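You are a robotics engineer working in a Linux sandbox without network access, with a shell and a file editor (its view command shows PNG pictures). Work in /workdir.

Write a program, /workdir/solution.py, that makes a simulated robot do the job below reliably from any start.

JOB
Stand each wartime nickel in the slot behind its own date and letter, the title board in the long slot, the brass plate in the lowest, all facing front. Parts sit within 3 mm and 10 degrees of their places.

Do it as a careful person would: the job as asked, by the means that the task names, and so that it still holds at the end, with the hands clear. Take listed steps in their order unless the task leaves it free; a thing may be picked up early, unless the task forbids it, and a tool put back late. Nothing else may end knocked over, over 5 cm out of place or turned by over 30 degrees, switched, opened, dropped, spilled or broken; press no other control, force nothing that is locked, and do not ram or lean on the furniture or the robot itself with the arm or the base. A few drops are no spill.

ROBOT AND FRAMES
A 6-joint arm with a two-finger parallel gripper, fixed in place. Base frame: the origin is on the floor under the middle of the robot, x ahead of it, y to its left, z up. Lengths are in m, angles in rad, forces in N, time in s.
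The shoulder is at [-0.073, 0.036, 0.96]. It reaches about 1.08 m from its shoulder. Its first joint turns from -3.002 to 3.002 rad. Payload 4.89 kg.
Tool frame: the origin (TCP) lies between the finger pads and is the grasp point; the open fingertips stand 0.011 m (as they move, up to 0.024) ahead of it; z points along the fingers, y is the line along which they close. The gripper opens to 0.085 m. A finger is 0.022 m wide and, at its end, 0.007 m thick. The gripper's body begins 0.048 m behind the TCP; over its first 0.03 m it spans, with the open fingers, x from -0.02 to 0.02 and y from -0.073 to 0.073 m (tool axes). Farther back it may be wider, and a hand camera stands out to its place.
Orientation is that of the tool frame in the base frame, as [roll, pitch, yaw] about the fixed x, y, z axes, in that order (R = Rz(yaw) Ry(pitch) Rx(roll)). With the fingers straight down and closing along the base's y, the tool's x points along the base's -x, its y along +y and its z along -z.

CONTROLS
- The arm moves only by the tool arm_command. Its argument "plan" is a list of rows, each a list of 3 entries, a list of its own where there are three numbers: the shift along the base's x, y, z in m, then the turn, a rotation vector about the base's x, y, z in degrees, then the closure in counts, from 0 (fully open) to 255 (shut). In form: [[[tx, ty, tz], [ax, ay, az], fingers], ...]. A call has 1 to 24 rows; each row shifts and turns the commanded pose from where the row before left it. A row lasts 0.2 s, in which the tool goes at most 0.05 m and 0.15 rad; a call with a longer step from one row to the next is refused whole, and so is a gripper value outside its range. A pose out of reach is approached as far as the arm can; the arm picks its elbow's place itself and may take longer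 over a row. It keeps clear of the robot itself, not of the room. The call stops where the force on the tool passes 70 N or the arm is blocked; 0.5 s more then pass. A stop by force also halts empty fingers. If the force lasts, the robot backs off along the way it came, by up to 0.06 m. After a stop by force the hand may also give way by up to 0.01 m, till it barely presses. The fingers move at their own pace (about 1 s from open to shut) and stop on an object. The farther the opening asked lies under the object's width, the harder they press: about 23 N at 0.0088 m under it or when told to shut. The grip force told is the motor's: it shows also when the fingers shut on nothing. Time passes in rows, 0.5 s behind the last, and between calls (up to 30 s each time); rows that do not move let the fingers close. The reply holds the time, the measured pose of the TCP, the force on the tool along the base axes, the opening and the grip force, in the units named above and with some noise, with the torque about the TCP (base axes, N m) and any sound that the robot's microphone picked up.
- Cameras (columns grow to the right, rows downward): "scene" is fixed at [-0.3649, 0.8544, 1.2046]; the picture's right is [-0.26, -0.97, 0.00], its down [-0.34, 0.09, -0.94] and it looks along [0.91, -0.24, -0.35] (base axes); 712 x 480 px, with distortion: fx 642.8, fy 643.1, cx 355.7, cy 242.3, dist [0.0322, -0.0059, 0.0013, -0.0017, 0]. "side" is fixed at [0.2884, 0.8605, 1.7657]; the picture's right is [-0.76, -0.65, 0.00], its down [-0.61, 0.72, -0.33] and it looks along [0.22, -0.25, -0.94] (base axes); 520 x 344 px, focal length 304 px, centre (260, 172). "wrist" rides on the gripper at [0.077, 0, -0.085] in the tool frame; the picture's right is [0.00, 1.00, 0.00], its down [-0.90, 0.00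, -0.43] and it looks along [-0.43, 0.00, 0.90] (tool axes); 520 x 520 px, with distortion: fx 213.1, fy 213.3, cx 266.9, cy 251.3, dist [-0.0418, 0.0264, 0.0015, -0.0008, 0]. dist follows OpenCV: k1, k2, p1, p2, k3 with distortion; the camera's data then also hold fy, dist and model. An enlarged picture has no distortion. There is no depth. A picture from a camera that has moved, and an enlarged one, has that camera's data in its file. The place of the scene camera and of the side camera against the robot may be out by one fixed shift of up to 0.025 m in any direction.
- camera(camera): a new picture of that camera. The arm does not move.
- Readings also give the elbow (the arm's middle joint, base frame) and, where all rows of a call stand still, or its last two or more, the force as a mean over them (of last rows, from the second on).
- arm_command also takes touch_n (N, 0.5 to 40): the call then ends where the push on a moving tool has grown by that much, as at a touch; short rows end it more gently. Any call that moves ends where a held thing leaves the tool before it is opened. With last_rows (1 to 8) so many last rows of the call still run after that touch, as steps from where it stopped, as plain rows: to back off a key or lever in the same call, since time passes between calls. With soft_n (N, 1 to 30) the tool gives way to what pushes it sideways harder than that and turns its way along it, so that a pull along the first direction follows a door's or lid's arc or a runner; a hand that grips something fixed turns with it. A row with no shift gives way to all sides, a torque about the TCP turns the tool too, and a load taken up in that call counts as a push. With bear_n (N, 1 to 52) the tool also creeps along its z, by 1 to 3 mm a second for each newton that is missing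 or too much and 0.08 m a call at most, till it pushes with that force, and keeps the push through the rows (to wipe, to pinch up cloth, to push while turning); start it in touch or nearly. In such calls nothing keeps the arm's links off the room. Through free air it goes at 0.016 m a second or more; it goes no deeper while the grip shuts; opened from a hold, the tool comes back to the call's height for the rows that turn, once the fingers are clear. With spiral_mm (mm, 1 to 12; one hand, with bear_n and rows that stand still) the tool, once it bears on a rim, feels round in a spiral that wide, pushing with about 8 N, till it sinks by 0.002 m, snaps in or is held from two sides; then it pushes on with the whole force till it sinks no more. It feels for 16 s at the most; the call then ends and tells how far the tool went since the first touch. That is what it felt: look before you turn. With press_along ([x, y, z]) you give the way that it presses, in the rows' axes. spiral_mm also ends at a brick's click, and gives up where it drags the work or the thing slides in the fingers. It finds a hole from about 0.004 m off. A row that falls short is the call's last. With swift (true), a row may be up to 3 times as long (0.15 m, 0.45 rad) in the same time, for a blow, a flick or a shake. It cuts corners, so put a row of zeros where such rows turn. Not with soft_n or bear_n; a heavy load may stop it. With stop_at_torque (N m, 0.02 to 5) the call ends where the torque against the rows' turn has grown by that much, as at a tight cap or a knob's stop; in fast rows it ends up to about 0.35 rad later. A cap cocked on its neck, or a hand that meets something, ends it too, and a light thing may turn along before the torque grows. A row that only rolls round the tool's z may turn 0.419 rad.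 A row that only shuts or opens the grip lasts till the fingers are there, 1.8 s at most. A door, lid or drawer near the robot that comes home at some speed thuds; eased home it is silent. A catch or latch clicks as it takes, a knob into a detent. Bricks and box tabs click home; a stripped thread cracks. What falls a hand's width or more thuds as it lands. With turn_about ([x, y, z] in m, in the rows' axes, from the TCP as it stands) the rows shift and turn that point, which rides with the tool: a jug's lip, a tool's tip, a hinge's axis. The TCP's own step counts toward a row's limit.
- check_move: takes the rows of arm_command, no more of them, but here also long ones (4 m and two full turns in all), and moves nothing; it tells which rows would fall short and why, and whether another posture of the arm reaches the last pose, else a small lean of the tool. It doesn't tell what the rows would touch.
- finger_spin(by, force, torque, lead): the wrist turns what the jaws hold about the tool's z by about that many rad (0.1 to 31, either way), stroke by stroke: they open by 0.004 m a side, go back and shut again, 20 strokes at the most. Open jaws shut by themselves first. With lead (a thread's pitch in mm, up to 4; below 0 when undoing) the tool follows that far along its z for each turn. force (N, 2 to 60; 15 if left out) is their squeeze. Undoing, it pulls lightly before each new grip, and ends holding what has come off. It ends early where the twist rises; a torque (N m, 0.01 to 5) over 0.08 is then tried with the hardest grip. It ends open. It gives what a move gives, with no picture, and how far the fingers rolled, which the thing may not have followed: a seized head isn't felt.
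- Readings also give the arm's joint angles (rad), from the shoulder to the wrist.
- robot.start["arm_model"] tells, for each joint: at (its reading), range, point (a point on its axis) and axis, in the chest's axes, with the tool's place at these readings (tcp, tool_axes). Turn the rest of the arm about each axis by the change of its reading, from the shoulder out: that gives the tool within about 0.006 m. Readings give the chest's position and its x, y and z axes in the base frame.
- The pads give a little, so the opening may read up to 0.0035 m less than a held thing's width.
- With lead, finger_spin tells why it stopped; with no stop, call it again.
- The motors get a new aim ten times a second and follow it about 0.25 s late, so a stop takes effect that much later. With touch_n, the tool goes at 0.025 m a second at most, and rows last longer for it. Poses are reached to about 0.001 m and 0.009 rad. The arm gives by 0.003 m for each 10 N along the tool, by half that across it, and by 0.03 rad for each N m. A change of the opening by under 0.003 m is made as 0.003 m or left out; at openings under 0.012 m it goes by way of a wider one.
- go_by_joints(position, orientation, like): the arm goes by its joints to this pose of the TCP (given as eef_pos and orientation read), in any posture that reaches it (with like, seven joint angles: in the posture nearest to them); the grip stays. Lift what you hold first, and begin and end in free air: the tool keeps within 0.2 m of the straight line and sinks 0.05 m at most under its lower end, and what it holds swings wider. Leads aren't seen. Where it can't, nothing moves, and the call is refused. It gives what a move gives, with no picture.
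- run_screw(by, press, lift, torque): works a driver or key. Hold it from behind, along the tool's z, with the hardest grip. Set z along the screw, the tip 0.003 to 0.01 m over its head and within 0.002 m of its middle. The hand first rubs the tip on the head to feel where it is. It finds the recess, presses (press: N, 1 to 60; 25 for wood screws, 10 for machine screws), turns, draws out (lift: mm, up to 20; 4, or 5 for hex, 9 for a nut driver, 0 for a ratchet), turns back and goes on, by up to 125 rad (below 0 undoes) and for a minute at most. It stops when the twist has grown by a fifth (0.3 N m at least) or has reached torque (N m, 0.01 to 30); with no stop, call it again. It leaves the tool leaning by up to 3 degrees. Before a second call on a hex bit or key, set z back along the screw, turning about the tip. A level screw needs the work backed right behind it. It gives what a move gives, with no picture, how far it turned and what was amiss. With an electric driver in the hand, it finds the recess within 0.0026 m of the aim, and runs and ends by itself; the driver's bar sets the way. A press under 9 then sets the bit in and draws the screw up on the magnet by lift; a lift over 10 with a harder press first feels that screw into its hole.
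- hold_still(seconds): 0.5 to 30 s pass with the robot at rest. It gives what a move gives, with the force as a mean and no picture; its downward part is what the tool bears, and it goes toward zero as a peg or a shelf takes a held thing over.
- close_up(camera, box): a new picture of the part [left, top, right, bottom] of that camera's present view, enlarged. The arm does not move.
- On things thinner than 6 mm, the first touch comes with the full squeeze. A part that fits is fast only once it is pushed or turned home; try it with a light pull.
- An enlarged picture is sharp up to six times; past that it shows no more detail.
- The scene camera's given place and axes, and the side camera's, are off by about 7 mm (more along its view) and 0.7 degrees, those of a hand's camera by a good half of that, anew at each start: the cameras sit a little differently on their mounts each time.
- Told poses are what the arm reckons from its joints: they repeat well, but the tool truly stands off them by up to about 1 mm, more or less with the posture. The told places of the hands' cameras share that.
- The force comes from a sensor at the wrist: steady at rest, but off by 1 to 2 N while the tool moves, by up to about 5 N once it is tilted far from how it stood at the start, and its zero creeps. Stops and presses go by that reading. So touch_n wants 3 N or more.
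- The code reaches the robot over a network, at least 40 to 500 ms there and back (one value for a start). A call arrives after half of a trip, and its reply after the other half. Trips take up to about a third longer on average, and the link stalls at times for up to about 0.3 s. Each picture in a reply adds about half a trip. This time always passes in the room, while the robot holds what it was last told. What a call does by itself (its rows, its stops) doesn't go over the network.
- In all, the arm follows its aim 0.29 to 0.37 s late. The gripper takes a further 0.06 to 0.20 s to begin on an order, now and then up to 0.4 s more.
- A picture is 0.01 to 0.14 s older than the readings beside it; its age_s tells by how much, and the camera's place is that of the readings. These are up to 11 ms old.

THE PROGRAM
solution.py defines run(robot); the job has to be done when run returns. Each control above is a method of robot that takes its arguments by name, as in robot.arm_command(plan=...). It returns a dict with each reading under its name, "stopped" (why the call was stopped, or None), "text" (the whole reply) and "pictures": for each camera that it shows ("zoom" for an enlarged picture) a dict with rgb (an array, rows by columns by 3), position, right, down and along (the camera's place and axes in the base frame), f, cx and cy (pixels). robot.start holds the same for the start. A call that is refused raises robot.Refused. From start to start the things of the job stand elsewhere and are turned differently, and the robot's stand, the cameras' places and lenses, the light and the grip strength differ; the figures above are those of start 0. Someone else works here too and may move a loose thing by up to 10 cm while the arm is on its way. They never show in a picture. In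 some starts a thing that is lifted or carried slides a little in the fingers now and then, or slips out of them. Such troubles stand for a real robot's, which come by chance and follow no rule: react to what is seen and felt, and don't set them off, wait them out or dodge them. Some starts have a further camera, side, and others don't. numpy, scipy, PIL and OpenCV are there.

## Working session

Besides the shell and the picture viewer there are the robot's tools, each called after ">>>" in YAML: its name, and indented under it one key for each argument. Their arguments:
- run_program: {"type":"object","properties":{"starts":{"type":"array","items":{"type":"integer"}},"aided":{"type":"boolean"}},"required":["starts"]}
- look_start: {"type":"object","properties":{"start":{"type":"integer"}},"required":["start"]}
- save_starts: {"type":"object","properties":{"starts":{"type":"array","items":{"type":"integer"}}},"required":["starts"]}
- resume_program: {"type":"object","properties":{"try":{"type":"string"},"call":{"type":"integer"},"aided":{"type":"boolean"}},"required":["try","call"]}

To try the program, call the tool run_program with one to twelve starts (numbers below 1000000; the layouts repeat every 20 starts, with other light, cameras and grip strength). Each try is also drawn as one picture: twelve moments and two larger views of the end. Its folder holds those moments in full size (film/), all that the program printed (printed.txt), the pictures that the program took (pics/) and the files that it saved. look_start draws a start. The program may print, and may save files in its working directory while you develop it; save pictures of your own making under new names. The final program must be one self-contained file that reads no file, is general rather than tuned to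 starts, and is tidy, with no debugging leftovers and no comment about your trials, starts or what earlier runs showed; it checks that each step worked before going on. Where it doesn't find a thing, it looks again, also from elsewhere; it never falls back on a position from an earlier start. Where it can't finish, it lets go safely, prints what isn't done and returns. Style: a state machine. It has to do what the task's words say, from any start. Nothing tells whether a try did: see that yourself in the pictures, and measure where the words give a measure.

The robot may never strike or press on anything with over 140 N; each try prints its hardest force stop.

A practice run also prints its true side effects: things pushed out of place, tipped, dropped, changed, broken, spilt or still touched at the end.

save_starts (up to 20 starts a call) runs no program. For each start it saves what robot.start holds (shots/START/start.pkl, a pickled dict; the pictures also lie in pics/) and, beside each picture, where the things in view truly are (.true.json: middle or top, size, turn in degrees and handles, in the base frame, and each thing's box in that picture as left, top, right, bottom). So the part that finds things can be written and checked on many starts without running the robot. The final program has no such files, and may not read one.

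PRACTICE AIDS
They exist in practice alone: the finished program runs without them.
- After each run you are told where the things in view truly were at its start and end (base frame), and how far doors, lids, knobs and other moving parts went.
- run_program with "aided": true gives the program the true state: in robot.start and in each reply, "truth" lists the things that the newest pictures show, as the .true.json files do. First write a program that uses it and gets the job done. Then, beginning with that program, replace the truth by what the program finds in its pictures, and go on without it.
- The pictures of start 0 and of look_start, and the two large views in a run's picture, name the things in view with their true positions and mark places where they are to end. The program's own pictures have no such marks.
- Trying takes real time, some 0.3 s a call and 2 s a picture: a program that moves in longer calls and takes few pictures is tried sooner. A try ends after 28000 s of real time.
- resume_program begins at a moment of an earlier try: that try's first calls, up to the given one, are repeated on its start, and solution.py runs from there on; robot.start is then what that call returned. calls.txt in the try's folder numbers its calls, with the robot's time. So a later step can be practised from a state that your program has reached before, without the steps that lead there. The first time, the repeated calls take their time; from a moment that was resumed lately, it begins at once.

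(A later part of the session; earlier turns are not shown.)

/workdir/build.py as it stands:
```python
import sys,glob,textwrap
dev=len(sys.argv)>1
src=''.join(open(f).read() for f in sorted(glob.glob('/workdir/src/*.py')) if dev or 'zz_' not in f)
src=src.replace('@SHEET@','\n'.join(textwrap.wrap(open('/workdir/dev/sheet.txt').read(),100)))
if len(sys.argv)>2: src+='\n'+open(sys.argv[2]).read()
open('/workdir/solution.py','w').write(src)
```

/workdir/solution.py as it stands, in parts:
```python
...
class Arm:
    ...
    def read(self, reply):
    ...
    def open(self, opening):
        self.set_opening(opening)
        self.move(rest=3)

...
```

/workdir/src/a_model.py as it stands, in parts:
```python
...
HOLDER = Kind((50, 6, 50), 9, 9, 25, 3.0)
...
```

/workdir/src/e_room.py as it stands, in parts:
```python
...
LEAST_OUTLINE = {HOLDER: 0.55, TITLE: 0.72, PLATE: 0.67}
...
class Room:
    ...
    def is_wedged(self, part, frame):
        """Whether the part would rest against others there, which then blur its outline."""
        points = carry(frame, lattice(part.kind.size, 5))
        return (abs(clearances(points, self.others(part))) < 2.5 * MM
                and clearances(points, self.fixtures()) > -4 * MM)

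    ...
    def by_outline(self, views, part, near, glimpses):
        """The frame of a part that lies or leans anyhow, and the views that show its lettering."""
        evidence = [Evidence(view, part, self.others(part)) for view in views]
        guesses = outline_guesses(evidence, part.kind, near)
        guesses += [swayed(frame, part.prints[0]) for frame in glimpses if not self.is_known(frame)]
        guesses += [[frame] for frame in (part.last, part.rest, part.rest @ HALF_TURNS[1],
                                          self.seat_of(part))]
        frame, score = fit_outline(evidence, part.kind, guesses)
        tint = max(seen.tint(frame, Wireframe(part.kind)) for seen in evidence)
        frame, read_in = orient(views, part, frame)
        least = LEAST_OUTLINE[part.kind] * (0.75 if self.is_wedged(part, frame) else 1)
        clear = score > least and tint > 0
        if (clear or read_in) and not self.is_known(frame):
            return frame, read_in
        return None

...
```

```bash
cd /workdir && cat src/f_job.py
```

```text
# ---------------------------------------------------------------- the job

MOST_STATES = 900
MOST_ATTEMPTS = 16
MOST_SEARCHES = 3
TOUCH = 5
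STAND_OUTLINE = corners([0.26, 0.14, 0.04]) + [0, -0.012, 0.05]
AROUND = np.array([[-0.14, 0, 0.21], [-0.04, 0.11, 0.23], [0.06, 0, 0.23], [-0.04, -0.11, 0.23]])
# Shifts in mm along and across a slot at which to feel for it.
FEELS_BY_FACES = [(0, 0), (2.5, 0), (-2.5, 0), (5, 0), (-5, 0), (0, 1.8), (0, -1.8), (7.5, 0),
                  (-7.5, 0)]
FEELS_BY_EDGES = [(0, 0), (0, 2), (0, -2), (2, 0), (-2, 0), (0, 4), (0, -4), (0, 6)]


class Job:
    """The state machine. Each state is a method that returns the next one, or None at the end."""

    def __init__(self, robot):
        self.robot = robot
        self.arm = Arm(robot)
        self.eye = Eye(self.arm)
        self.room = Room(self.arm.base[2] - 0.2)
        self.planners = {kind: Planner(self.arm, kind, grasps_of(kind)) for kind in KINDS}
        self.chance = np.random.default_rng(0)
        self.part = None        # the part being dealt with
        self.fresh = None       # the part that has just been sighted
        self.grasp = None
        self.in_hand = None     # the held part's frame in the tool's
        self.source = None      # the tool's pose on taking it
        self.target = None      # the frame at which it is to be set down
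        self.leads = [(0, 0)]   # how far the slots have led the tool aside, in the stand's axes
        self.misses = 0
        self.scans = 0
        self.inspected = False

    def run(self):
        state = self.find_stand
        for _ in range(MOST_STATES):
            state = self.step(state)
            if state is None:
                return
        if self.in_hand is not None:
            self.step(self.put_back)
        self.finish()

    def step(self, state):
        try:
            return state()
        except Slipped:
            return self.lose
        except self.robot.Refused:
            return self.regain

    # ------------------------------------------------------------ moving and looking

    def headroom(self, tools):
        """How far the tool must rise for the arm and its load to clear all that stands."""
        boxes = self.room.fixtures() + self.room.others()
        tops = [carry(frame, corners(size))[:, 2].max() for frame, size in boxes]
        tops += [self.room.table + STAND_SIZE[2] + part.kind.height(part.last)
                 for part in self.room.parts if part.pose is None and part.last is not None]
        points = hand_points(0.05)
        if self.in_hand is not None:
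            points = np.vstack([points, carry(self.in_hand, corners(self.part.kind.size))])
        lowest = min(carry(tools, points)[..., 2].min(),
                     self.arm.links(tools)[..., 2].min() - LINK_RADIUS)
        return max(max(self.room.table + 0.1, *tops) + 18 * MM - lowest, 0)

    def aloft(self, tool):
        return shifted(tool, UP * self.headroom(tool))

    def cross_to(self, goal, rest=2):
        """Goes up and across until the tool is over the goal, clear of all that stands."""
        start, over = self.aloft(self.arm.aim), self.aloft(goal)
        extra = UP * self.headroom(np.array(self.arm.path(start, over, 0.05)))
        route = [shifted(start, extra)] * 2 if distance(start, self.arm.aim) > 3 * MM else []
        return self.arm.move(*route, shifted(over, extra), over, rest=rest)

    def come_down_on(self, goal):
        """Goes over the goal and down to it, feeling its way. Tells whether it got there."""
        if not self.cross_to(goal):
            return False
        self.arm.tare()
        return self.arm.move(self.aloft(goal), goal, step=0.012, touch=TOUCH)

    def view_from(self, place, points, like=None):
        self.cross_to(self.eye.vantage(place, points, self.arm.aim if like is None else like))
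        return self.eye.look(points)

    def view_of_face(self, frame, kind, also=(), side=0.0):
        """A view of a part that stands at the frame, and of some more points."""
        outline = np.vstack([carry(frame, corners(kind.size + [0.03, 0.02, 0.01])), *also])
        offset = (turn(UP * side) @ frame)[:3, 1] * -0.115 + UP * 0.185
        return self.view_from(frame[:3, 3] + offset * (1.35 if kind is TITLE else 1), outline)

    def scan_views(self):
        """Wide views of the table about where the stand was or the fixed camera looks.

        Close views of what looks like slots follow: in a bright light only those show the labels.
        """
        scene, stand = self.robot.start["pictures"]["scene"], self.room.stand
        aim = scene["position"] + scene["along"] * 1.15 if stand is None else stand[:3, 3]
        hints = []
        for side in (0, 1, 2, -1, -2):
            angle = bearing(aim - self.arm.base) + (side + self.chance.normal(0, 0.2)) * 22 * DEG
            spot = self.arm.base * [1, 1, 0] + heading(angle) * 0.76 + UP * self.room.table
            view = self.view_from(spot - 0.1 * heading(angle) + 0.42 * UP,
                                  carry(upright(spot, angle), corners([0.45, 0.5, 0])),
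                                  tool_pose(spot, angle + math.pi))
            yield view
            hints += stand_guesses(view, self.room.table, True)
        for _, hint in sorted(hints, key=lambda hint: -hint[0])[:6]:
            place = self.chance.normal([0, -0.06, 0.28], [0.06, 0.04, 0.01])
            yield self.view_from(carry(hint, place), carry(hint, STAND_OUTLINE))

    def resight_stand(self, toward=(0, 0, 0)):
        """Looks at the stand from its front, or else for it. Gives the view, or None.

        A held part then hangs low over the top step, whence a fall would do the least harm.
        """
        for retry in range(3):
            stand = self.room.stand
            place = np.array(toward) * [0.5, 0.15, 0] + [0, -0.037, 0.265 + 0.045 * retry]
            like = tool_pose(stand[:3, 3], bearing(-stand[:, 1]))
            view = self.view_from(carry(stand, place), carry(stand, STAND_OUTLINE), like)
            if self.room.note_stand(view, True):
                if distance(stand, self.room.stand) < 15 * MM:
                    return view
            elif not any(self.room.note_stand(wide, True) for wide in self.scan_views()):
                break
        return None

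    # ------------------------------------------------------------ finding things

    def find_stand(self):
        self.scans += 1
        for view in self.scan_views() if self.scans <= MOST_SEARCHES else []:
            for rise in (0, 0.035, -0.035):
                found = self.room.spot_stand(view, self.room.table + rise, LOOSE)
                if found:
                    self.room.stand = found[0]
                    return self.calibrate
        return self.find_stand if self.scans < MOST_SEARCHES else self.finish

    def calibrate(self):
        """Fits the camera's mount and the stand's frame to views from several sides."""
        room, groups = self.room, []
        stances = ((0, -28), (-80, 0), (-140, 10), (0, 12), (80, -20), (140, 0))
        for yaw, tilt in stances * 2:
            middle = carry(room.stand, LABELS.mean(axis=0))
            tool = tool_pose(middle, bearing(self.arm.base - middle) + yaw * DEG)
            tool = tool @ turn([0, tilt * DEG, 0]) @ pose(-CAMERA[:3, 3] + [0.035, 0, -0.25])
            self.cross_to(self.arm.drawn_in(tool, 10 * MM))
            view = self.eye.look(carry(room.stand, STAND_OUTLINE))
            found = room.spot_stand(view, room.stand[2, 3], LOOSE, [room.stand])
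            if found:
                groups.append(found[1])
                if self.fit_mount(sum(groups, []), found[0]) > 0.9:
                    groups = groups[-1:]
                    self.fit_mount(groups[0], found[0])
            complete = len({s.lettering for group in groups for s in group}) == len(LABELS)
            if complete and len(groups) >= len(stances):
                break
        if not complete or len(groups) < 3:
            return self.find_stand
        views = [group[0].view for group in groups]
        scores = sum(np.array([date_scores(view, room.stand, label) for label in room.labels])
                     for view in views)
        dates = [DATES[k] for k in linear_sum_assignment(-scores)[1]]
        room.labels = [label_print(k, date) for k, date in enumerate(dates)]
        for label, date in zip(LABELS, dates):
            room.named[date].mouth = label + LABEL_TO_SLOT
        self.fit_mount(sight_all(views, room.stand, room.labels, 2 * MM), room.stand)
        room.table = room.stand[2, 3]
        return self.survey

    def fit_mount(self, sightings, prior):
        """Sets the mount and the stand's frame; gives the worst view's error in pixels."""
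        views = {s.view for s in sightings}
        spread = np.r_[[5 * MM] * 3, [0.6 * DEG] * 3, LOOSE]

        def misfit(change):
            for view in views:
                view.set_mount(change[:6] * spread[:6])
            frame = nudged(prior, change[6:] * spread[6:])
            return np.concatenate([s.misfit(frame) / 0.3 for s in sightings] + [change])
        change = least_squares(misfit, np.zeros(12), loss="soft_l1", f_scale=2.0).x
        misfit(change)
        self.eye.mount = change[:6] * spread[:6]
        self.room.stand = nudged(prior, change[6:] * spread[6:])
        return max(np.median([np.abs(s.misfit(self.room.stand)).mean()
                              for s in sightings if s.view is view]) for view in views)

    def survey_spots(self):
        """Frames to look at from the front: beside the stand, and around the parts found there."""
        room, seen = self.room, []
        middle = bearing(room.stand[:3, 3] - self.arm.base)
        foot = self.arm.base * [1, 1, 0] + UP * (room.table + 0.04)

        def novelty(frame):
            return min([1 / (1 + distance(frame, room.stand))] + [distance(frame, s) for s in seen])
        for radius, side in ((0.77, 25), (0.84, 38), (0.66, 32), (0.84, 14), (0.76, 45)):
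            for angle in middle + (np.array([side, -side]) + self.chance.normal(0, 1.5, 2)) * DEG:
                yield upright(foot + heading(angle) * radius, angle - math.pi / 2)
            for _ in range(2):
                found = [p.pose for p in room.parts if p.pose is not None and not p.moved]
                if found:
                    seen.append(max(found, key=novelty))
                    yield seen[-1]

    def survey(self):
        """Looks over the trays until each part that has not been handled yet is found."""
        def missing():
            return [part for part in self.room.parts if part.pose is None and not part.moved]
        for spot in self.survey_spots():
            if not missing():
                break
            outward = self.arm.outward(spot[:3, 3])
            like = tool_pose(spot[:3, 3], bearing(-outward), np.cross(outward, UP) * 0.5)
            area = carry(spot, corners([0.32, 0.27, 0]))
            self.room.note_standing(self.view_from(carry(spot, [0, -0.23, 0.26]), area, like))
        for part in missing():
            part.searches += 1
        return self.choose

    def search(self):
        """Looks for a part where it may have come to lie, from several sides."""
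        part, room = self.part, self.room
        part.mislay()
        part.searches += 1
        for spot in room.landing_spots(part, self.chance.uniform(0, math.tau)):
            found = self.locate(part, spot)
            if found and np.linalg.norm((found[0][:3, 3] - spot)[:2]) > 0.07:
                found = self.locate(part, np.array([*found[0][:2, 3], spot[2]]))
            if found:
                self.fresh = room.note_part(part, *found)
                break
        return self.choose

    def locate(self, part, spot):
        """The part's frame near that spot and the views that show its lettering; or None."""
        axes = upright(spot, bearing(spot - self.arm.base))
        area = carry(axes, corners([0.2, 0.2, 0.04]) * (1.35 if part.kind is TITLE else 1))
        places = carry(axes, AROUND + self.chance.normal(0, 8 * MM, AROUND.shape))
        views = [self.view_from(place, area) for place in places]
        found = self.room.spot_part(views, part, spot)
        if found and not found[1] and abs(found[0][2, 1]) < 0.5:
            return orient(views + [self.view_of_face(found[0], part.kind)], part, found[0])
        return found

    # ------------------------------------------------------------ choosing

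    def plan(self, part, last=False):
        """The next move for a part as (cost, grasp, target), now or once all others are placed."""
        room, planner = self.room, self.planners[part.kind]
        others = room.others(part, seated=last)
        obstacles = room.fixtures() + others
        if self.in_hand is not None:
            take = np.where([grasp is self.grasp for grasp in planner.grasps], 0, np.inf)
        else:
            take = planner.stance(part.pose, obstacles, True,
                                  [grasp not in part.barred for grasp in planner.grasps])
        targets = [room.seat_of(part)]
        cost, grasp, first = planner.first_move(take, targets, obstacles)
        if cost > REGRASP_COST + 7:
            targets += room.stopovers(part, others, self.arm.base)
            cost, grasp, first = planner.first_move(take, targets, obstacles)
        return cost, grasp, targets[first]

    def urgency(self, part, cost):
        """How much harder the part would be to place later on. Front rows go first."""
        if part.berth is not None:
            return math.inf
        return min(self.plan(part, last=True)[0], 50) - cost - 10 * part.mouth[1]

    def choose(self):
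        room = self.room
        todo = [part for part in room.parts if not part.placed
                and part.attempts < MOST_ATTEMPTS and part.searches < MOST_SEARCHES]
        if not todo:
            return self.finish if self.inspected else self.inspect
        for self.part in todo:
            if self.part.pose is None:
                return self.survey if self.part.last is None else self.search
            if self.part.leans and self.part.attempts < MOST_ATTEMPTS / 2:
                return self.straighten
        free = [p for p in todo if not room.covered(p, room.seat_of(p), room.others(p))]
        clear = [p for p in free if not room.covered(p, p.pose, room.others(p))]
        for group, kind in itertools.product((clear, free), KINDS):
            costs = {part: self.plan(part)[0] for part in group if part.kind is kind}
            ready = [part for part, cost in costs.items() if cost < math.inf]
            if ready:
                self.part = max(ready, key=lambda p: len(ready) > 1 and self.urgency(p, costs[p]))
                return self.sight_part
        self.part = min(todo, key=lambda part: part.attempts)
        self.part.attempts += 4
        self.part.barred.clear()
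        return self.search

    # ------------------------------------------------------------ one part

    def sight_part(self):
        part, room = self.part, self.room
        if part is self.fresh:
            return self.take
        if part.moved:
            return self.search if part.berth is None else self.verify
        for side in (0, 30 * DEG):
            if room.note_resting(self.view_of_face(part.rest, part.kind, side=side), part):
                return self.take
        part.attempts += 1
        for other in room.parts:
            if not other.moved:
                other.mislay()
        return self.survey

    def close_on(self, frame):
        """Shuts the fingers round the part at that frame. Tells whether it is held."""
        arm, grasp = self.arm, self.grasp
        entry, *onward = grasp.ways_in(frame)
        before = entry @ pose([0, 0, -self.part.kind.overlap - 8 * MM])
        tip = [0, 0, fingertip(grasp.width)]
        self.fresh, self.inspected = None, False
        arm.set_opening(grasp.wide)
        if not self.come_down_on(before):
            return False
        arm.settle(before, tip)
        if arm.move(shifted(arm.aim, (entry - before)[:3, 3]), step=4 * MM, rest=1, touch=TOUCH):
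            arm.settle(entry, tip)
        if distance(arm.tool, entry) < 2.5 * MM:
            if onward:
                trim = (arm.aim - entry)[:3, 3]
                arm.move(*(shifted(tool, trim) for tool in onward), step=2 * MM)
            if arm.grip(grasp.width):
                self.source, self.in_hand = arm.tool, inverse(grasp.tool)
                self.in_hand[[0, 2], 3] = (inverse(arm.tool) @ frame)[[0, 2], 3]
                return True
        arm.open(grasp.wide)
        arm.move(arm.aim @ inverse(entry) @ before, step=0.01)
        return False

    def take(self):
        part = self.part
        part.attempts += 1
        cost, self.grasp, _ = self.plan(part)
        if cost == math.inf:
            self.fresh = None
            return self.choose
        if not self.close_on(self.planners[part.kind].leant(part.pose, self.grasp)):
            part.barred.append(self.grasp)
            return self.sight_part
        part.mislay()
        part.moved, self.misses = True, 0
        return self.lift

    def straighten(self):
        """Pinches the top of a part that leans in its slot, which sets it upright."""
        part, room = self.part, self.room
        part.attempts += 3
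        part.leans = False
        planner = Planner(self.arm, part.kind, pinches_of(part.kind))
        self.target = room.seat_of(part)
        costs = planner.stance(self.target, room.fixtures() + room.others(part), True)
        self.grasp = planner.grasps[costs.argmin()]
        if costs.min() < math.inf and self.close_on(planner.leant(self.target, self.grasp)):
            return self.release
        return self.choose

    def lift(self):
        self.arm.move(shifted(self.arm.aim, UP * (self.part.kind.rest_height + 5 * MM)),
                      step=6 * MM, rest=0)
        return self.sight_slot

    def sight_slot(self):
        """Sights the stand with the part in hand, and settles on the slot to put it in."""
        cost, _, self.target = self.plan(self.part)
        if cost < math.inf and self.room.in_stand(self.target):
            stand = self.room.stand
            if not self.resight_stand(carry(inverse(stand), self.target[:3, 3])):
                return self.put_back
            self.target = self.room.stand @ inverse(stand) @ self.target
            if distance(stand, self.room.stand) > 3 * MM:
                cost, _, self.target = self.plan(self.part)
        if cost == math.inf:
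            return self.put_back
        return self.insert if self.room.in_stand(self.target) else self.lay_down

    def goal(self, along=0, across=0):
        """The tool's pose with the part at its target, shifted along and across the slot."""
        frame = self.planners[self.part.kind].leant(self.target, self.grasp)
        shift = np.median(self.leads, axis=0) + [along * MM, across * MM]
        return shifted(frame @ inverse(self.in_hand), self.room.stand[:3, :2] @ shift)

    def push(self, goal, force, soft=True):
        """Lowers the part on the goal and presses. Gives by how much it stays too high."""
        arm, depth = self.arm, self.part.kind.slot_depth
        middle = carry(goal, self.in_hand[:3, 3])
        foot = carry(inverse(goal), middle - UP * self.part.kind.height(self.target) / 2)
        arm.settle(shifted(goal, UP * (arm.aim - goal)[2, 3]), foot)
        arm.move(shifted(arm.aim, UP * ((goal - arm.aim)[2, 3] + depth + 3 * MM)),
                 step=3 * MM, rest=0, touch=TOUCH)
        arm.press(force, soft)
        return (arm.tool - goal)[2, 3]

    def draw_out(self, goal, height):
        """Lifts the part until it is that high over the goal, and goes there."""
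        over = shifted(goal, UP * height)
        risen = shifted(self.arm.aim, UP * (over - self.arm.aim)[2, 3])
        self.arm.move(risen, risen, over, step=6 * MM)

    def note_lead(self):
        """Remembers how far aside of its goal the slot has taken the tool."""
        led = (self.arm.tool - self.goal())[:3, 3] @ self.room.stand[:3, :2]
        self.leads.append(np.median(self.leads, axis=0) + led)

    def insert(self):
        """A part that has slid down in the fingers is in the slot although the tool stays high."""
        depth, goal = self.part.kind.slot_depth, self.goal()
        arrived = self.come_down_on(shifted(goal, UP * (depth + HOVER)))
        gap = self.push(goal, self.grasp.force) if arrived else (self.arm.tool - goal)[2, 3]
        if abs(gap) < 1.5 * MM:
            self.note_lead()
        if -4 * MM < gap < (6 if self.part.kind is HOLDER else 3) * MM:
            return self.release
        self.misses += 1
        self.draw_out(goal, max(gap, 0) + depth + 8 * MM)
        if self.misses == 1:
            return self.sight_slot
        return self.feel_about if 0 < gap < depth + 2 * HOVER else self.put_back

    def feel_about(self):
        """Sets a part straight on the wood before the slot, then finds the slot by touch."""
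        depth, force = self.part.kind.slot_depth, self.grasp.force
        self.draw_out(self.goal(0, -7), (self.arm.aim - self.goal())[2, 3])
        rim = self.push(self.goal(0, -7), 1.6 * force, soft=False)
        if rim < 0.32 * depth:
            return self.release
        feels = FEELS_BY_FACES if self.grasp.by_faces else FEELS_BY_EDGES
        for share, feel in itertools.product((0.68, 0.45), feels):
            self.draw_out(self.goal(*feel), rim + 8 * MM)
            if rim - self.push(self.goal(*feel), force) > share * depth:
                self.note_lead()
                return self.release
        self.draw_out(self.goal(), rim + 8 * MM)
        return self.put_back

    def let_go(self):
        """Eases off slowly, lest the stand should rock; then opens and draws back."""
        arm = self.arm
        arm.move(arm.tool, step=1.2 * MM, rest=1)
        self.in_hand = None
        arm.open(self.grasp.narrow)
        arm.move(arm.aim @ pose([0, 0, -self.part.kind.overlap - 8 * MM]), step=0.012, rest=0)

    def release(self):
        self.part.pose, self.part.berth = self.target, inverse(self.room.stand) @ self.target
        self.part.barred.clear()
        self.let_go()
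        return self.verify

    def set_down(self, goal, height):
        if self.come_down_on(shifted(goal, UP * height)):
            self.arm.press(4)
        self.part.last = self.arm.tool @ self.in_hand
        self.let_go()
        return self.search

    def lay_down(self):
        """Leaves the held part on a tray, to be taken anew."""
        self.part.barred.clear()
        return self.set_down(self.goal(), 4 * MM)

    def put_back(self):
        """Sets the held part down where it was taken from."""
        self.part.barred.append(self.grasp)
        self.part.attempts += 2
        return self.set_down(self.source, self.part.kind.rest_height + HOVER)

    def verify(self):
        """Checks that the part stands down in the slot, and which way round."""
        part, room, views = self.part, self.room, []
        for side in (0, 60 * DEG, -60 * DEG):
            labels = carry(room.stand, LABELS)
            nearest = labels[np.argsort(np.linalg.norm(labels - part.pose[:3, 3], axis=1))[:4]]
            also = (nearest[:, None] + corners([0.05, 0.05, 0])).reshape(-1, 3)
            views.append(self.view_of_face(part.pose, part.kind, also, side))
            stand_seen = room.note_stand(views[-1], False)
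            found = room.note_slotted(views, part)
            part = found or part
            if found and (part.placed or len(views) > 1):
                self.fresh = part
                return self.choose
            if not stand_seen:
                self.resight_stand()
        part.mislay()
        return self.choose

    # ------------------------------------------------------------ troubles and the end

    def lose(self):
        """The part has slipped out: it is to be looked for under the hand."""
        self.part.mislay()
        self.part.read = False
        self.part.last, self.in_hand = self.arm.tool @ self.in_hand, None
        return self.choose

    def regain(self):
        """After a refused call: takes new readings and goes on from where the arm is."""
        self.arm.read(self.robot.hold_still(seconds=0.5))
        self.arm.aim = self.arm.tool
        if self.in_hand is not None:
            return self.put_back
        return self.choose if self.room.parts[0].mouth is not None else self.find_stand

    def inspect(self):
        """Checks once more that all the placed parts still stand as they should."""
        self.inspected = True
        view = self.resight_stand([0, -0.5, 0])
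        for part in (part for part in self.room.parts if part.placed):
            found = view and self.room.note_slotted([view], part)
            if not (found and found.placed):
                self.part = found or part
                self.verify()
        return self.choose

    def finish(self):
        self.arm.move(shifted(self.aloft(self.arm.aim), UP * 0.03))
        missing = [part.name for part in self.room.parts if not part.placed]
        print("Not done: " + ", ".join(missing) if missing else "All parts stand in their slots.")


def run(robot):
    Job(robot).run()
```

```bash
cd /workdir && python3 - <<'E'
p='src/e_room.py'
s=open(p).read()
old='''        least = LEAST_OUTLINE[part.kind] * (0.75 if self.is_wedged(part, frame) else 1)
        clear = score > least and tint > 0
'''
new='''        wedged = part.kind is HOLDER and self.is_wedged(part, frame)
        clear = score > LEAST_OUTLINE[part.kind] * (0.75 if wedged else 1) and tint > 0
'''
assert old in s
open(p,'w').write(s.replace(old,new))
E
awk 'length>100' src/[a-f]*.py; cp -r src old/src_v9; python3 build.py; python3 -m pyflakes solution.py 2>&1 | head; wc -l solution.py; cat src/a_model.py
```

```text
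python3.13: No module named pyflakes
1958 solution.py
"""Stands the wartime nickels, the title board and the brass plate in the stepped stand.

The hand camera finds every thing by its lettering. It is first calibrated on the stand's
labels; each part is then sighted, gripped, carried, lowered by touch and checked.
Poses are 4x4 matrices, lengths are in metres. A part's and the stand's x runs along the
lettering, y to the back and z up.
"""
import base64
import functools
import itertools
import math

import cv2
import numpy as np
from scipy.optimize import least_squares, linear_sum_assignment
from scipy.spatial.transform import Rotation

MM = 0.001
DEG = math.pi / 180
UP = np.array([0.0, 0.0, 1.0])


# ---------------------------------------------------------------- poses

def pose(position=(0, 0, 0), rotation=np.eye(3)):
    result = np.eye(4)
    result[:3, :3] = rotation
    result[:3, 3] = position
    return result


def turn(vector):
    return pose(rotation=cv2.Rodrigues(np.array(vector, float))[0])


def upright(position, yaw):
    return pose(position) @ turn(UP * yaw)


def inverse(frame):
    return pose(-frame[:3, 3] @ frame[:3, :3], frame[:3, :3].T)


def shifted(frame, shift):
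    return pose(shift) @ frame


def carry(frame, points):
    """The points as the frame, or each of several frames, places them."""
    origin = frame[:3, 3] if frame.ndim == 2 else frame[..., None, :3, 3]
    return np.asarray(points) @ frame[..., :3, :3].swapaxes(-1, -2) + origin


def nudged(frame, change):
    """The frame shifted by change[:3] and turned by change[3:], both in its own axes."""
    return frame @ pose(change[:3]) @ turn(change[3:6])


def turn_between(first, second):
    return Rotation.from_matrix(second[:3, :3] @ first[:3, :3].T).as_rotvec()


def angle_between(first, second):
    return float(np.linalg.norm(turn_between(first, second)))


def distance(first, second):
    return float(np.linalg.norm(first[:3, 3] - second[:3, 3]))


def bearing(vector):
    return math.atan2(vector[1], vector[0])


def heading(angle):
    return np.array([math.cos(angle), math.sin(angle), 0.0])


def lattice(size, count):
    """Points that fill a box of that size, so many along each edge."""
    return np.array(list(itertools.product(np.linspace(-0.5, 0.5, count), repeat=3))) * size


def corners(size):
    return lattice(size, 2)


# ---------------------------------------------------------------- the things

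# One-bit picture of the lettering at 0.2 mm a pixel: the pieces of the dates and the plate's
# words in the top row, the title board's words below.
LETTERING = """
@SHEET@
"""
SHEET = cv2.imdecode(np.frombuffer(base64.b64decode(LETTERING), np.uint8), 0) / np.float32(255)
SHEET_PITCH = 0.2 * MM
DATES = ["1942 P", "1942 S", "1943 P", "1943 D", "1943 S", "1944 P", "1944 D", "1944 S",
         "1945 P", "1945 D", "1945 S"]
FACE = pose(rotation=[[1, 0, 0], [0, 0, -1], [0, 1, 0]])
QUARTER_TURNS = [turn([0, quarter * math.pi / 2, 0]) for quarter in range(4)]
HALF_TURNS = [np.eye(4), turn(UP * math.pi)]
BRASS_TONES = ("etched", "dull")


def without_sheen(flat, pitch, tone):
    """Words on brass are faint beside its sheen, so in their tones only the strokes are kept."""
    if tone not in BRASS_TONES:
        return flat
    return flat - cv2.GaussianBlur(flat, (0, 1), 3 * MM / pitch)


class Print:
    """Lettering on a thing: its picture, its place there and the tone in which it is bright."""

    def __init__(self, ink, width, place, tone, date=None):
        self.ink, self.place, self.tone, self.date = ink, place, tone, date
        self.size = np.array([width, width * ink.shape[0] / ink.shape[1]])

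    def picture(self, pitch, blur=0.7):
        cols, rows = np.round(self.size / pitch).astype(int)
        step = pitch * self.ink.shape[1] / self.size[0]
        soft = cv2.GaussianBlur(self.ink, (0, 0), blur * step)
        across, down = np.array(self.ink.shape[::-1]) - 1 - step * np.array([cols - 1, rows - 1])
        grid = np.array([[step, 0, across / 2], [0, step, down / 2]])
        picture = cv2.warpAffine(soft, grid, (cols, rows), borderMode=cv2.BORDER_REPLICATE,
                                 flags=cv2.INTER_LINEAR | cv2.WARP_INVERSE_MAP)
        return without_sheen(picture, pitch, self.tone)


def date_ink(date):
    """The date set from its pieces. Dates are printed to one width, so a wide D shrinks them."""
    digit, letter = 105 + 40 * "2345".index(date[3]), 265 + 50 * "PDS".index(date[5])
    ink = np.zeros((60, 210), np.float32)
    ink[5:55, 5:110] = SHEET[:50, :105]
    ink[5:55, 110:150] = SHEET[:50, digit:digit + 40]
    ink[5:55, 160:210] = SHEET[:50, letter:letter + 50]
    scale = 0.9846 if date[5] == "D" else 1.0
    return cv2.warpAffine(ink, np.array([[scale, 0, 6.5 * (1 - scale)],
                                         [0, scale, 29.5 * (1 - scale)]]), (210, 60))


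DATE_INK = {date: date_ink(date) for date in DATES}
DATE_INK[None] = np.mean(list(DATE_INK.values()), axis=0)


class Kind:
    """A sort of part: its size, how deep its slot is and how high its rest on the tray."""

    def __init__(self, size, slot_depth, rest_height, overlap, lean):
        self.size = np.array(size) * MM
        self.slot_depth, self.rest_height = slot_depth * MM, rest_height * MM
        self.overlap, self.lean = overlap * MM, lean * DEG
        self.spins = QUARTER_TURNS if size[0] == size[2] else QUARTER_TURNS[::2]

    def height(self, frame):
        """How high the part stands when it is turned so."""
        return np.abs(frame[2, :3]) @ self.size

    def face_print(self, ink, width, x, z, tone):
        place = pose([x * MM, -self.size[1] / 2, z * MM]) @ FACE
        return Print(ink, width * MM, place, tone)


HOLDER = Kind((50, 6, 50), 9, 9, 25, 3.0)
TITLE = Kind((160, 6, 85), 19, 20, 28, 2.0)
PLATE = Kind((70, 4, 28), 8, 9, 13, 4.0)
KINDS = (HOLDER, TITLE, PLATE)
TRAY_SIZE = np.array([240, 200, 8]) * MM
BACK_REST = np.array([0, 68, 0]) * MM


def holder_prints(date):
    return [HOLDER.face_print(DATE_INK[date], 43.0, 0, 16.5, "white")]


TITLE_PRINTS = [TITLE.face_print(SHEET[52:115, 0:355], 70.5, -32.3, 27.7, "gold"),
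                TITLE.face_print(SHEET[52:115, 355:680], 64.5, 35.3, 27.7, "gold"),
                TITLE.face_print(SHEET[137:197, 160:520], 71.5, 0, 11.1, "gold")]
# The brass mirrors what is around it, so its words may differ from it in colour alone, and its
# top edge shines.
PLATE_PRINTS = [PLATE.face_print(SHEET[:50, 415:715], 59.1, 0, 3.3, tone) for tone in BRASS_TONES]
PLATE_EDGE = Print(np.pad(np.ones((20, 345), np.float32), 15), 75 * MM,
                   pose(UP * PLATE.size[2] / 2), "paper")

STAND_SIZE = np.array([260, 200, 70]) * MM
STEPS = [(-100 * MM, 14 * MM), (-72 * MM, 30 * MM), (-24 * MM, 50 * MM), (24 * MM, 70 * MM)]
LABELS = np.array([[63 * (k - (count - 1) / 2), -60.75 + 48 * row, 30.3 + 20 * row]
                   for row, count in enumerate((4, 4, 3)) for k in range(count)]) * MM
LABEL_SIZE = np.array([46, 15]) * MM
LABEL_TO_SLOT = np.array([0, 15, -0.3]) * MM
LONG_SLOT = np.array([0, 86.1, 70]) * MM
LOWEST_SLOT = np.array([0, -87.7, 14]) * MM


def label_print(index, date):
    return Print(DATE_INK[date], 42 * MM, pose(LABELS[index]), "dark", date)


class Part:
    """A thing to be stood, and what is known of it."""

    def __init__(self, name, kind, prints, mouth=None):
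        self.name, self.kind, self.prints = name, kind, prints
        self.marks = prints + [PLATE_EDGE] * (kind is PLATE)
        self.mouth = mouth      # the mouth of its own slot, in the stand's frame
        self.rest = None        # its frame as it stood on its tray
        self.pose = None        # its frame as last seen, or None while it is missing
        self.last = None        # its frame before it went missing
        self.berth = None       # its frame in the stand's, while it is in a slot there
        self.shade = None
        self.read = True        # whether its lettering has shown which way round it is
        self.moved = False
        self.placed = False
        self.leans = False      # whether it is in its place but for leaning
        self.attempts = 0
        self.searches = 0
        self.barred = []        # grasps that have failed on it

    def berth_at(self, mouth, spin=np.eye(4)):
        """The part's frame in the stand's, when it is stood in that slot and turned so."""
        return shifted(spin, mouth + UP * (self.kind.height(spin) / 2 - self.kind.slot_depth))

    @property
    def seat(self):
        return self.berth_at(self.mouth)

    def mislay(self):
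        if self.pose is not None:
            self.last = self.pose
        self.pose, self.berth, self.placed, self.leans = None, None, False, False
```

```bash
cd /workdir && cat src/c_arm.py src/d_plan.py
```

```text
# ---------------------------------------------------------------- the arm

FULL_OPENING = 85.3 * MM
HALF_FINGER = 11 * MM
LINK_RADIUS = 50 * MM
ROLL_LIMIT = 2.98
LEAST_SPARE = 3 * MM
ROOMY = 5 * MM
GIVE = 0.56 * MM    # how far the commanded pose runs ahead of the tool for each newton borne
DOWNWARD = pose(rotation=np.diag([1.0, -1.0, -1.0]))
CAMERA = pose([0.077, 0, -0.085], [[0, -0.9036, -0.4283], [1, 0, 0], [0, -0.4283, 0.9036]])


class Slipped(Exception):
    """The held part has left the fingers."""


def tool_pose(position, yaw, tilt=(0, 0, 0)):
    """Fingers down with the camera toward yaw, then tipped by the rotation vector tilt."""
    return pose(position) @ turn(tilt) @ turn(UP * yaw) @ DOWNWARD


def yaw_and_tilt(tool):
    axis = np.cross(-UP, tool[:3, 2])
    sine = np.linalg.norm(axis)
    tilt = axis / max(sine, 1e-9) * math.atan2(sine, -tool[2, 2])
    return bearing(turn(-tilt)[:3, :3] @ tool[:3, 0]), tilt


def fingertip(opening):
    """How far the fingertips stand ahead of the TCP at that opening."""
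    return math.sqrt(0.0575 ** 2 - (opening / 2 - 0.0057) ** 2) - 0.033


@functools.cache
def hand_points(opening):
    """Points on the outside of the hand, in the tool frame."""
    tip, half = fingertip(opening) / MM, opening / 2 / MM
    outer = [(11, half + 6.5, tip), (11, half + 12.5, tip - 7), (11, half + 12.5, tip - 39),
             (14, half + 28, tip - 44), (14, half + 32.5, tip - 51),
             (14, 62 + 0.16 * half, -65 - 0.5 * half)]
    pad = [(11, half, tip), (11, half, tip - 37.5)]
    links = [(20, half + 12, tip - 44), (20, 20, -80), (37.5, 20, -100)]
    palm = [(20, 15, -48), (20, 0, -48), (37.5, 0, -100)]
    lines = ((outer, (2, 6, 3, 2, 5)), (pad, (7,)), (links, (5, 3)), (palm, (2, 6)))
    sections = np.vstack([np.linspace(start, end, count, endpoint=False) for line, counts in lines
                          for start, end, count in zip(line, line[1:], counts)])
    points = [sections * [x, y, 1] for x in np.linspace(-1, 1, 5) for y in (-1, 1)]
    points += [lattice([32, 26, 32], 3) + [82, 0, -98], lattice([24, 36, 40], 3) + [-42, 0, -100]]
    return np.vstack(points) * MM


def clearances(points, boxes, radius=0.0):
    """How far each set of balls keeps outside the boxes (frame, size), up to ROOMY."""
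    flat = np.ascontiguousarray(points.reshape(-1, 3).T, np.float32)
    low, high = flat.min(axis=1, initial=9), flat.max(axis=1, initial=-9)
    least = np.full(flat.shape[1], ROOMY, np.float32)
    for frame, size in boxes:
        half = size / 2 + radius
        extent = np.abs(frame[:3, :3]) @ half + ROOMY
        if (frame[:3, 3] > low - extent).all() and (frame[:3, 3] < high + extent).all():
            near = np.flatnonzero(flat[2] < np.float32(frame[2, 3] + extent[2]))
            back = inverse(frame).astype(np.float32)
            local = back[:3, :3] @ flat.take(near, axis=1) + back[:3, 3:]
            beyond = (np.abs(local) - np.float32(half)[:, None]).max(axis=0)
            least[near] = np.minimum(least[near], beyond)
    return least.reshape(points.shape[:-1]).min(axis=-1)


class Arm:
    """Moves the tool in rows and keeps track of the commanded and the measured pose."""

    def __init__(self, robot):
        self.robot = robot
        model = robot.start["arm_model"]
        points, axes = np.array(model["point"]), np.array(model["axis"])
        self.base = np.array(robot.start["chest position"]) + points[0]
        self.length = sum(np.linalg.norm(np.cross(b - a, axes[1]))
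                          for a, b in ((points[1], points[3]), (points[3], points[4])))
        self.offset = (points[6] - points[0]) @ axes[1]
        self.wrist = abs((points[6] - points[5]) @ axes[5])
        self.hand = (model["tcp"] - points[5]) @ axes[6]
        self.closure = 0
        self.held_width = None
        self.unloaded = 0.0
        self.read(robot.start)
        self.aim = self.tool

    def read(self, reply):
        self.tool = pose(reply["eef_pos"],
                         Rotation.from_euler("xyz", reply["orientation"]).as_matrix())
        self.opening = reply["grip_width"]
        self.load = reply["force"][2] - self.unloaded
        self.stopped = reply.get("stopped")
        if self.held_width is not None and self.opening < self.held_width - 1.5 * MM:
            self.held_width, self.aim = None, self.tool
            raise Slipped

    def wrist_at(self, tools):
        """The wrist's centre, the first joint's angle, its heading and the wrist link's way."""
        fingers = tools[..., :3, 2]
        centre = tools[..., :3, 3] - self.hand * fingers
        x, y = centre[..., 0] - self.base[0], centre[..., 1] - self.base[1]
        swing = np.arctan2(y, x) - np.arcsin(np.minimum(1, self.offset / np.hypot(x, y)))
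        radial = np.stack([np.cos(swing), np.sin(swing), 0 * swing], axis=-1)
        link = UP * (fingers * radial).sum(axis=-1, keepdims=True) - radial * fingers[..., 2:]
        return centre, swing, radial, link / (np.linalg.norm(link, axis=-1, keepdims=True) + 1e-9)

    def posture(self, tools):
        """The reach to spare, the first joint's angle and the last joint's at each tool pose."""
        centre, swing, radial, link = self.wrist_at(tools)
        joint = centre - self.wrist * link - self.base
        spare = self.length - np.hypot((joint * radial).sum(axis=-1), joint[..., 2])
        across, along = ((link * tools[..., :3, axis]).sum(axis=-1) for axis in (1, 0))
        return spare, swing, np.arctan2(across, -along)

    def spare(self, tools):
        """The reach to spare at each tool pose; below zero where the arm cannot take it."""
        spare, _, roll = self.posture(tools)
        return np.where((np.abs(roll) < ROLL_LIMIT) & (spare < 0.5), spare, -1.0)

    def links(self, tools):
        """Points along the middle of the hand's body, the wrist and the forearm's end."""
        centre, _, radial, link = self.wrist_at(tools)
        joint = centre - self.wrist * link
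        forearm = joint - self.offset * np.cross(UP, radial)
        chain = [tools[..., :3, 3] - 0.135 * tools[..., :3, 2], centre, joint, forearm,
                 0.7 * forearm + 0.3 * self.base]
        return np.concatenate([np.linspace(start, end, 4, axis=-2)
                               for start, end in zip(chain, chain[1:])], axis=-2)

    def outward(self, point):
        return heading(bearing(point - self.base))

    def drawn_in(self, tool, spare=LEAST_SPARE):
        """The pose, moved toward the robot as far as it takes to reach it."""
        for _ in range(20):
            lack = spare - self.posture(tool)[0]
            if lack < 0.1 * MM:
                break
            tool = shifted(tool, -lack * self.outward(tool[:3, 3]))
        return tool

    def path(self, start, goal, step):
        """Poses from start to goal, turning the way round that the wrist allows."""
        (yaw, tilt), (goal_yaw, goal_tilt) = yaw_and_tilt(start), yaw_and_tilt(goal)
        (_, swing, roll), (_, goal_swing, goal_roll) = self.posture(start), self.posture(goal)
        sweep = goal_yaw - yaw
        sweep += math.tau * round((goal_swing - swing - goal_roll + roll - sweep) / math.tau)
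        count = math.ceil(max(distance(start, goal) / step, 1,
                              (abs(sweep) + np.linalg.norm(goal_tilt - tilt)) / 0.135))
        return [tool_pose(start[:3, 3] + (goal - start)[:3, 3] * share,
                          yaw + sweep * share, tilt + (goal_tilt - tilt) * share)
                for share in np.arange(1, count + 1) / count]

    def move(self, *goals, step=0.04, rest=2, touch=None):
        """Goes through the goals and rests for some rows. Tells whether it got there."""
        poses = [self.aim]
        for start, goal in zip((self.aim, *goals), goals):
            for tool in map(self.drawn_in, self.path(start, goal, step)):
                poses += self.path(poses[-1], tool, 0.048)
        poses += [poses[-1]] * rest
        options = {"touch_n": touch} if touch else {}
        for first in range(0, len(poses) - 1, 24):
            stretch = poses[first:first + 25]
            rows = [[(b - a)[:3, 3].tolist(), np.degrees(turn_between(a, b)).tolist(), self.closure]
                    for a, b in zip(stretch, stretch[1:])]
            self.read(self.robot.arm_command(plan=rows, **options))
            self.aim = stretch[-1]
            if (self.stopped or distance(self.aim, self.tool) > 6 * MM
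                    or angle_between(self.aim, self.tool) > 3 * DEG):
                self.aim = self.tool
                return False
        if rest and (distance(self.aim, self.tool) > 2 * MM
                     or angle_between(self.aim, self.tool) > 1 * DEG):
            self.aim = self.tool
        return True

    def tare(self):
        """Takes the present force reading, with the tool in free air, for no load."""
        self.unloaded, self.load = self.unloaded + self.load, 0.0

    def press(self, force, soft=True):
        """Presses straight down with that force; if soft, it gives way to the sides."""
        rows = [[[0, 0, 0], [0, 0, 0], self.closure]] * 12
        options = {"soft_n": 1} if soft else {}
        for _ in range(3):
            self.read(self.robot.arm_command(plan=rows, bear_n=max(force + self.unloaded, 1),
                                             press_along=[0, 0, -1], **options))
            self.aim = shifted(self.tool, -UP * GIVE * max(self.load, 0))
            if self.load > 0.65 * force:
                break

    def set_opening(self, opening):
        self.held_width = None
        self.closure = int(np.clip(round(255 * (1 - opening / FULL_OPENING)), 0, 255))

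    def open(self, opening):
        self.set_opening(opening)
        self.move(rest=3)

    def grip(self, width):
        """Shuts the fingers. Tells whether they hold something of that width."""
        self.open(width - 12 * MM)
        if abs(self.opening - width) < 2.5 * MM:
            self.held_width = self.opening
        return self.held_width is not None

    def settle(self, goal, point):
        """Trims the commanded pose until this point of the tool stands where the goal puts it."""
        for _ in range(4):
            error = carry(goal, point) - carry(self.tool, point)
            if np.linalg.norm(error[:2]) < 0.35 * MM and abs(error[2]) < 0.8 * MM:
                break
            if not self.move(shifted(self.aim, np.clip(0.85 * error, -2 * MM, 2 * MM)), rest=1):
                break


class Eye:
    """The hand camera: where to hold it, and its pictures."""

    def __init__(self, arm):
        self.arm = arm
        self.mount = np.zeros(6)
        picture = arm.robot.start["pictures"]["wrist"]
        self.focal, self.centre = picture["f"], np.array([picture["cx"], picture["cy"]])
        self.width = picture["rgb"].shape[0]

    def pixels(self, tool, points):
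        local = carry(inverse(nudged(tool @ CAMERA, self.mount)), points)
        return self.centre + self.focal * local[:, :2] / np.maximum(local[:, 2:], 1 * MM)

    def look(self, points):
        """A picture enlarged around the points."""
        pixels = np.clip(self.pixels(self.arm.tool, points), 0, self.width)
        side = np.clip(1.06 * np.ptp(pixels, axis=0).max() + 6, self.width / 6, self.width)
        low = np.clip((pixels.min(0) + pixels.max(0) - side) / 2, 0, self.width - side)
        box = [int(value) for value in (*low, *(low + side))]
        reply = self.arm.robot.close_up(camera="wrist", box=box)
        return View(reply["pictures"]["zoom"], self.mount)

    def vantage(self, place, points, like):
        """A tool pose near like in its turn, the camera near place and the points in clear view."""
        tilt = np.cross(self.arm.outward(place), UP)
        turns = [like] + [tool_pose(place, yaw * DEG, tilt * lean * DEG)
                          for yaw in range(0, 360, 20) for lean in (0, 15, 30)]
        best, least = self.arm.aim, math.inf
        for tool in turns:
            wanted = pose(place - tool[:3, :3] @ CAMERA[:3, 3], tool[:3, :3])
            tool = self.arm.drawn_in(wanted, 10 * MM)
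            pixels = self.pixels(tool, points)
            hidden = np.maximum(np.maximum([20, 20] - pixels, pixels - [500, 268]), 0).max()
            cost = hidden / 10 + distance(tool, wanted) / 0.02 + angle_between(tool, like)
            if self.arm.spare(tool) > 0 and cost < least:
                best, least = tool, cost
        return best


# ---------------------------------------------------------------- planning a grasp

STEEPEST = 61 * DEG
HOVER = 12 * MM
REGRASP_COST = 8
TILTS = np.arange(-6, 7) * 7.5 * DEG
SHARES = (0, -0.15, 0.15, -0.3, 0.3)    # of a part's length, by which a grasp is off its middle


class Grasp:
    """A way to hold a part: the tool's pose in the part's frame and the openings used.

    slack is the room left between part and fingers on the way in, and give a shift of the
    hand that is allowed for where the fingertips go right down to what the part lies on.
    """

    def __init__(self, tip, width, by_faces, cost, slack, give=np.zeros(3)):
        self.width, self.by_faces, self.cost, self.give = width, by_faces, cost, give
        self.force = 12 if cost < 6 else 7
        self.tool = tip @ pose([0, 0, -fingertip(width)])
        self.wide, self.narrow = width + slack * MM, width + 6.3 * MM
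        self.tight = self.narrow > FULL_OPENING

    def points(self, opening):
        """The hand in the part's frame: open, shut, and open on its way in."""
        points = hand_points(opening)
        return carry(self.tool, np.vstack([points, hand_points(self.width)[::3],
                                           points[::2] - [0, 0, 20 * MM]])) + self.give

    def ways_in(self, frame):
        """The tool's poses from beside the part to where the fingers shut.

        Where they barely span a lying part, one finger pushes it along while the other swings
        down past its far edge.
        """
        goal = frame @ self.tool
        if not self.tight:
            return [goal]
        across = goal[:3, 1] * (1 if goal[2, 1] > 0 else -1)
        axis = np.cross(across, frame[:3, 1] * np.sign(frame[2, 1]))
        hinge = pose(frame[:3, 3] - across * self.width / 2)
        return [shifted(hinge @ turn(axis * roll * DEG) @ inverse(hinge) @ goal, across * push * MM)
                for push, roll in zip((-5, *np.linspace(2, 8, 10)), (9, *np.linspace(9, 0, 10)))]


def from_above(point, yaw, tilt, overlap):
    """The fingertips' pose when they overlap a top edge at that point by so much."""
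    return tool_pose(point - UP * overlap / 2, yaw, tilt) @ pose([0, 0, overlap / 2])


def grasps_of(kind):
    """All the grasps of a kind of part, whichever of its edges is uppermost."""
    for spin, roll in itertools.product(QUARTER_TURNS, HALF_TURNS):
        width, thickness, height = (np.abs(spin[:3, :3]) @ kind.size).round(4)
        top, overlap = UP * height / 2, 7 * MM if kind is PLATE else kind.overlap
        for tilt, share in itertools.product(TILTS, SHARES):
            tip = from_above(top + [share * width, 0, 0], 0, [0, tilt, 0], overlap)
            cost = 4 * (kind is PLATE) + 2 * abs(share)
            yield Grasp(spin @ tip @ roll, thickness, True, cost, 10)
        for tilt in TILTS[1:-1] if width < FULL_OPENING - 10 * MM else []:
            tip = from_above(top, math.pi / 2, [tilt, 0, 0], kind.overlap)
            yield Grasp(spin @ tip @ roll, width, False, 4 * (kind is not PLATE), 14)
        # A part that lies is pinched by its edges with one corner of the fingertips.
        shares = [] if width > FULL_OPENING else SHARES if kind is TITLE else [0.2, 0.38]
        tilts = np.array([30, 37.5, 45, 52.5, 60, 75, 90]) * DEG
        for tilt, side, share, under in itertools.product(tilts, (-1, 1), shares, (0, 4 * MM)):
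            corner = [0, side * (thickness / 2 + under), share * height]
            tip = tool_pose(corner, math.pi / 2, [side * tilt, 0, 0])
            yield Grasp(spin @ tip @ pose([-side * HALF_FINGER, 0, 0]) @ roll, width, False,
                        (6 if under else 8) + 4 * abs(share), 20 if kind is TITLE else 14,
                        carry(spin, [0, 0 if under else -side * 3 * MM, 0]))


def pinches_of(kind):
    """Shallow grasps of the top edge, opened wide enough for a part that leans."""
    for tilt, yaw in itertools.product(TILTS, (0, math.pi)):
        tip = from_above(UP * kind.size[2] / 2, yaw, [0, tilt, 0], 10 * MM)
        yield Grasp(tip, kind.size[1], True, 0, 28)


def is_upright(frame):
    return abs(frame[2, 1]) < 0.05


def leaning(frame, kind, lean):
    """The part leant in its slot."""
    pivot = pose(frame[:3, 3] + UP * (kind.slot_depth - kind.height(frame)) / 2)
    return pivot @ turn(np.cross(frame[:3, 1], UP) * lean) @ inverse(pivot) @ frame


class Planner:
    """Chooses among some grasps of one kind of part."""

    def __init__(self, arm, kind, grasps):
        self.arm, self.kind = arm, kind
        body = [(np.eye(4), kind.size)]
        self.grasps = [g for g in grasps
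                       if clearances(carry(g.tool, hand_points(g.wide)), body) > 3 * MM]
        self.tools = np.array([g.tool for g in self.grasps])
        self.by_faces = np.array([g.by_faces for g in self.grasps])
        self.cost = np.array([g.cost for g in self.grasps])
        self.taking = np.array([g.points(g.wide) for g in self.grasps], np.float32)
        self.leaving = np.array([g.points(g.narrow) for g in self.grasps], np.float32)

    def reach(self, frame):
        """For each grasp the cost of the arm's posture, and the part's frame leant to suit it."""
        arm, kind = self.arm, self.kind
        leans = np.array([0, -0.5, 0.5, -1, 1] if is_upright(frame) else [0]) * kind.lean
        frames = np.array([leaning(frame, kind, lean) for lean in leans])
        tools = frames[:, None] @ self.tools
        spare = np.min([arm.spare(tools), arm.spare(tools @ pose([0, 0, -kind.overlap - 8 * MM])),
                        arm.spare(shifted(tools, UP * (kind.slot_depth + HOVER))),
                        arm.spare(shifted(tools, UP * 55 * MM)) + 9 * MM], axis=0)
        tilt = np.arccos(np.clip(-tools[..., 2, 2], -1, 1))
        cost = (np.abs(leans[:, None]) / (0.6 * DEG) + np.maximum(14 * MM - spare, 0) / (4 * MM)
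                + tilt / (30 * DEG) + np.maximum(tilt - 45 * DEG, 0) / (10 * DEG)
                + np.maximum(np.abs(arm.posture(tools)[2]) - 2.8, 0) * 10)
        cost[(spare < LEAST_SPARE) | (tilt > STEEPEST)] = np.inf
        cost[1:, ~self.by_faces] = np.inf
        return cost.min(axis=0), frames[cost.argmin(axis=0)]

    def stance(self, frame, obstacles, taking, among=True):
        """For each grasp the cost of taking or leaving the part at that frame."""
        cost, frames = self.reach(frame)
        cost[~(np.isfinite(cost) & among)] = np.inf
        open_ones = np.flatnonzero(np.isfinite(cost))
        tools = frames[open_ones] @ self.tools[open_ones]
        points = carry(frames[open_ones].astype(np.float32),
                       (self.taking if taking else self.leaving)[open_ones])
        room = np.minimum(clearances(points, obstacles),
                          clearances(self.arm.links(tools), obstacles, LINK_RADIUS))
        cost[open_ones] += np.where(room > 1 * MM, (ROOMY - room) / (1.5 * MM), np.inf)
        if not taking:
            pads = tools[:, :3, 3] + 10 * MM * tools[:, :3, 2] - frame[:3, 3]
            cost[open_ones] += np.abs(pads @ np.cross(frame[:3, 1], UP)) * 4 / self.kind.size[0]
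        return cost

    def first_move(self, take, targets, obstacles):
        """The cheapest way to targets[0], where need be with new grasps at the other targets.

        take is the cost of each grasp at the start. Gives the whole cost, the first grasp and
        the number of the first target.
        """
        among = np.isfinite(take) | (len(targets) > 1)
        leave = np.array([self.stance(target, obstacles, False, among) for target in targets])
        left = np.r_[0, np.full(len(targets) - 1, np.inf)]
        if len(targets) > 1:
            retake = np.array([self.stance(target, obstacles, True) for target in targets[1:]])
            for _ in range(3):
                onward = (leave + left[:, None]).min(axis=0) + self.cost
                left[1:] = REGRASP_COST + (retake + onward).min(axis=1)
        total = take + self.cost + leave + left[:, None]
        target, grasp = np.unravel_index(total.argmin(), total.shape)
        return total.min(), self.grasps[grasp], target

    def leant(self, frame, grasp):
        return self.reach(frame)[1][self.grasps.index(grasp)]
```

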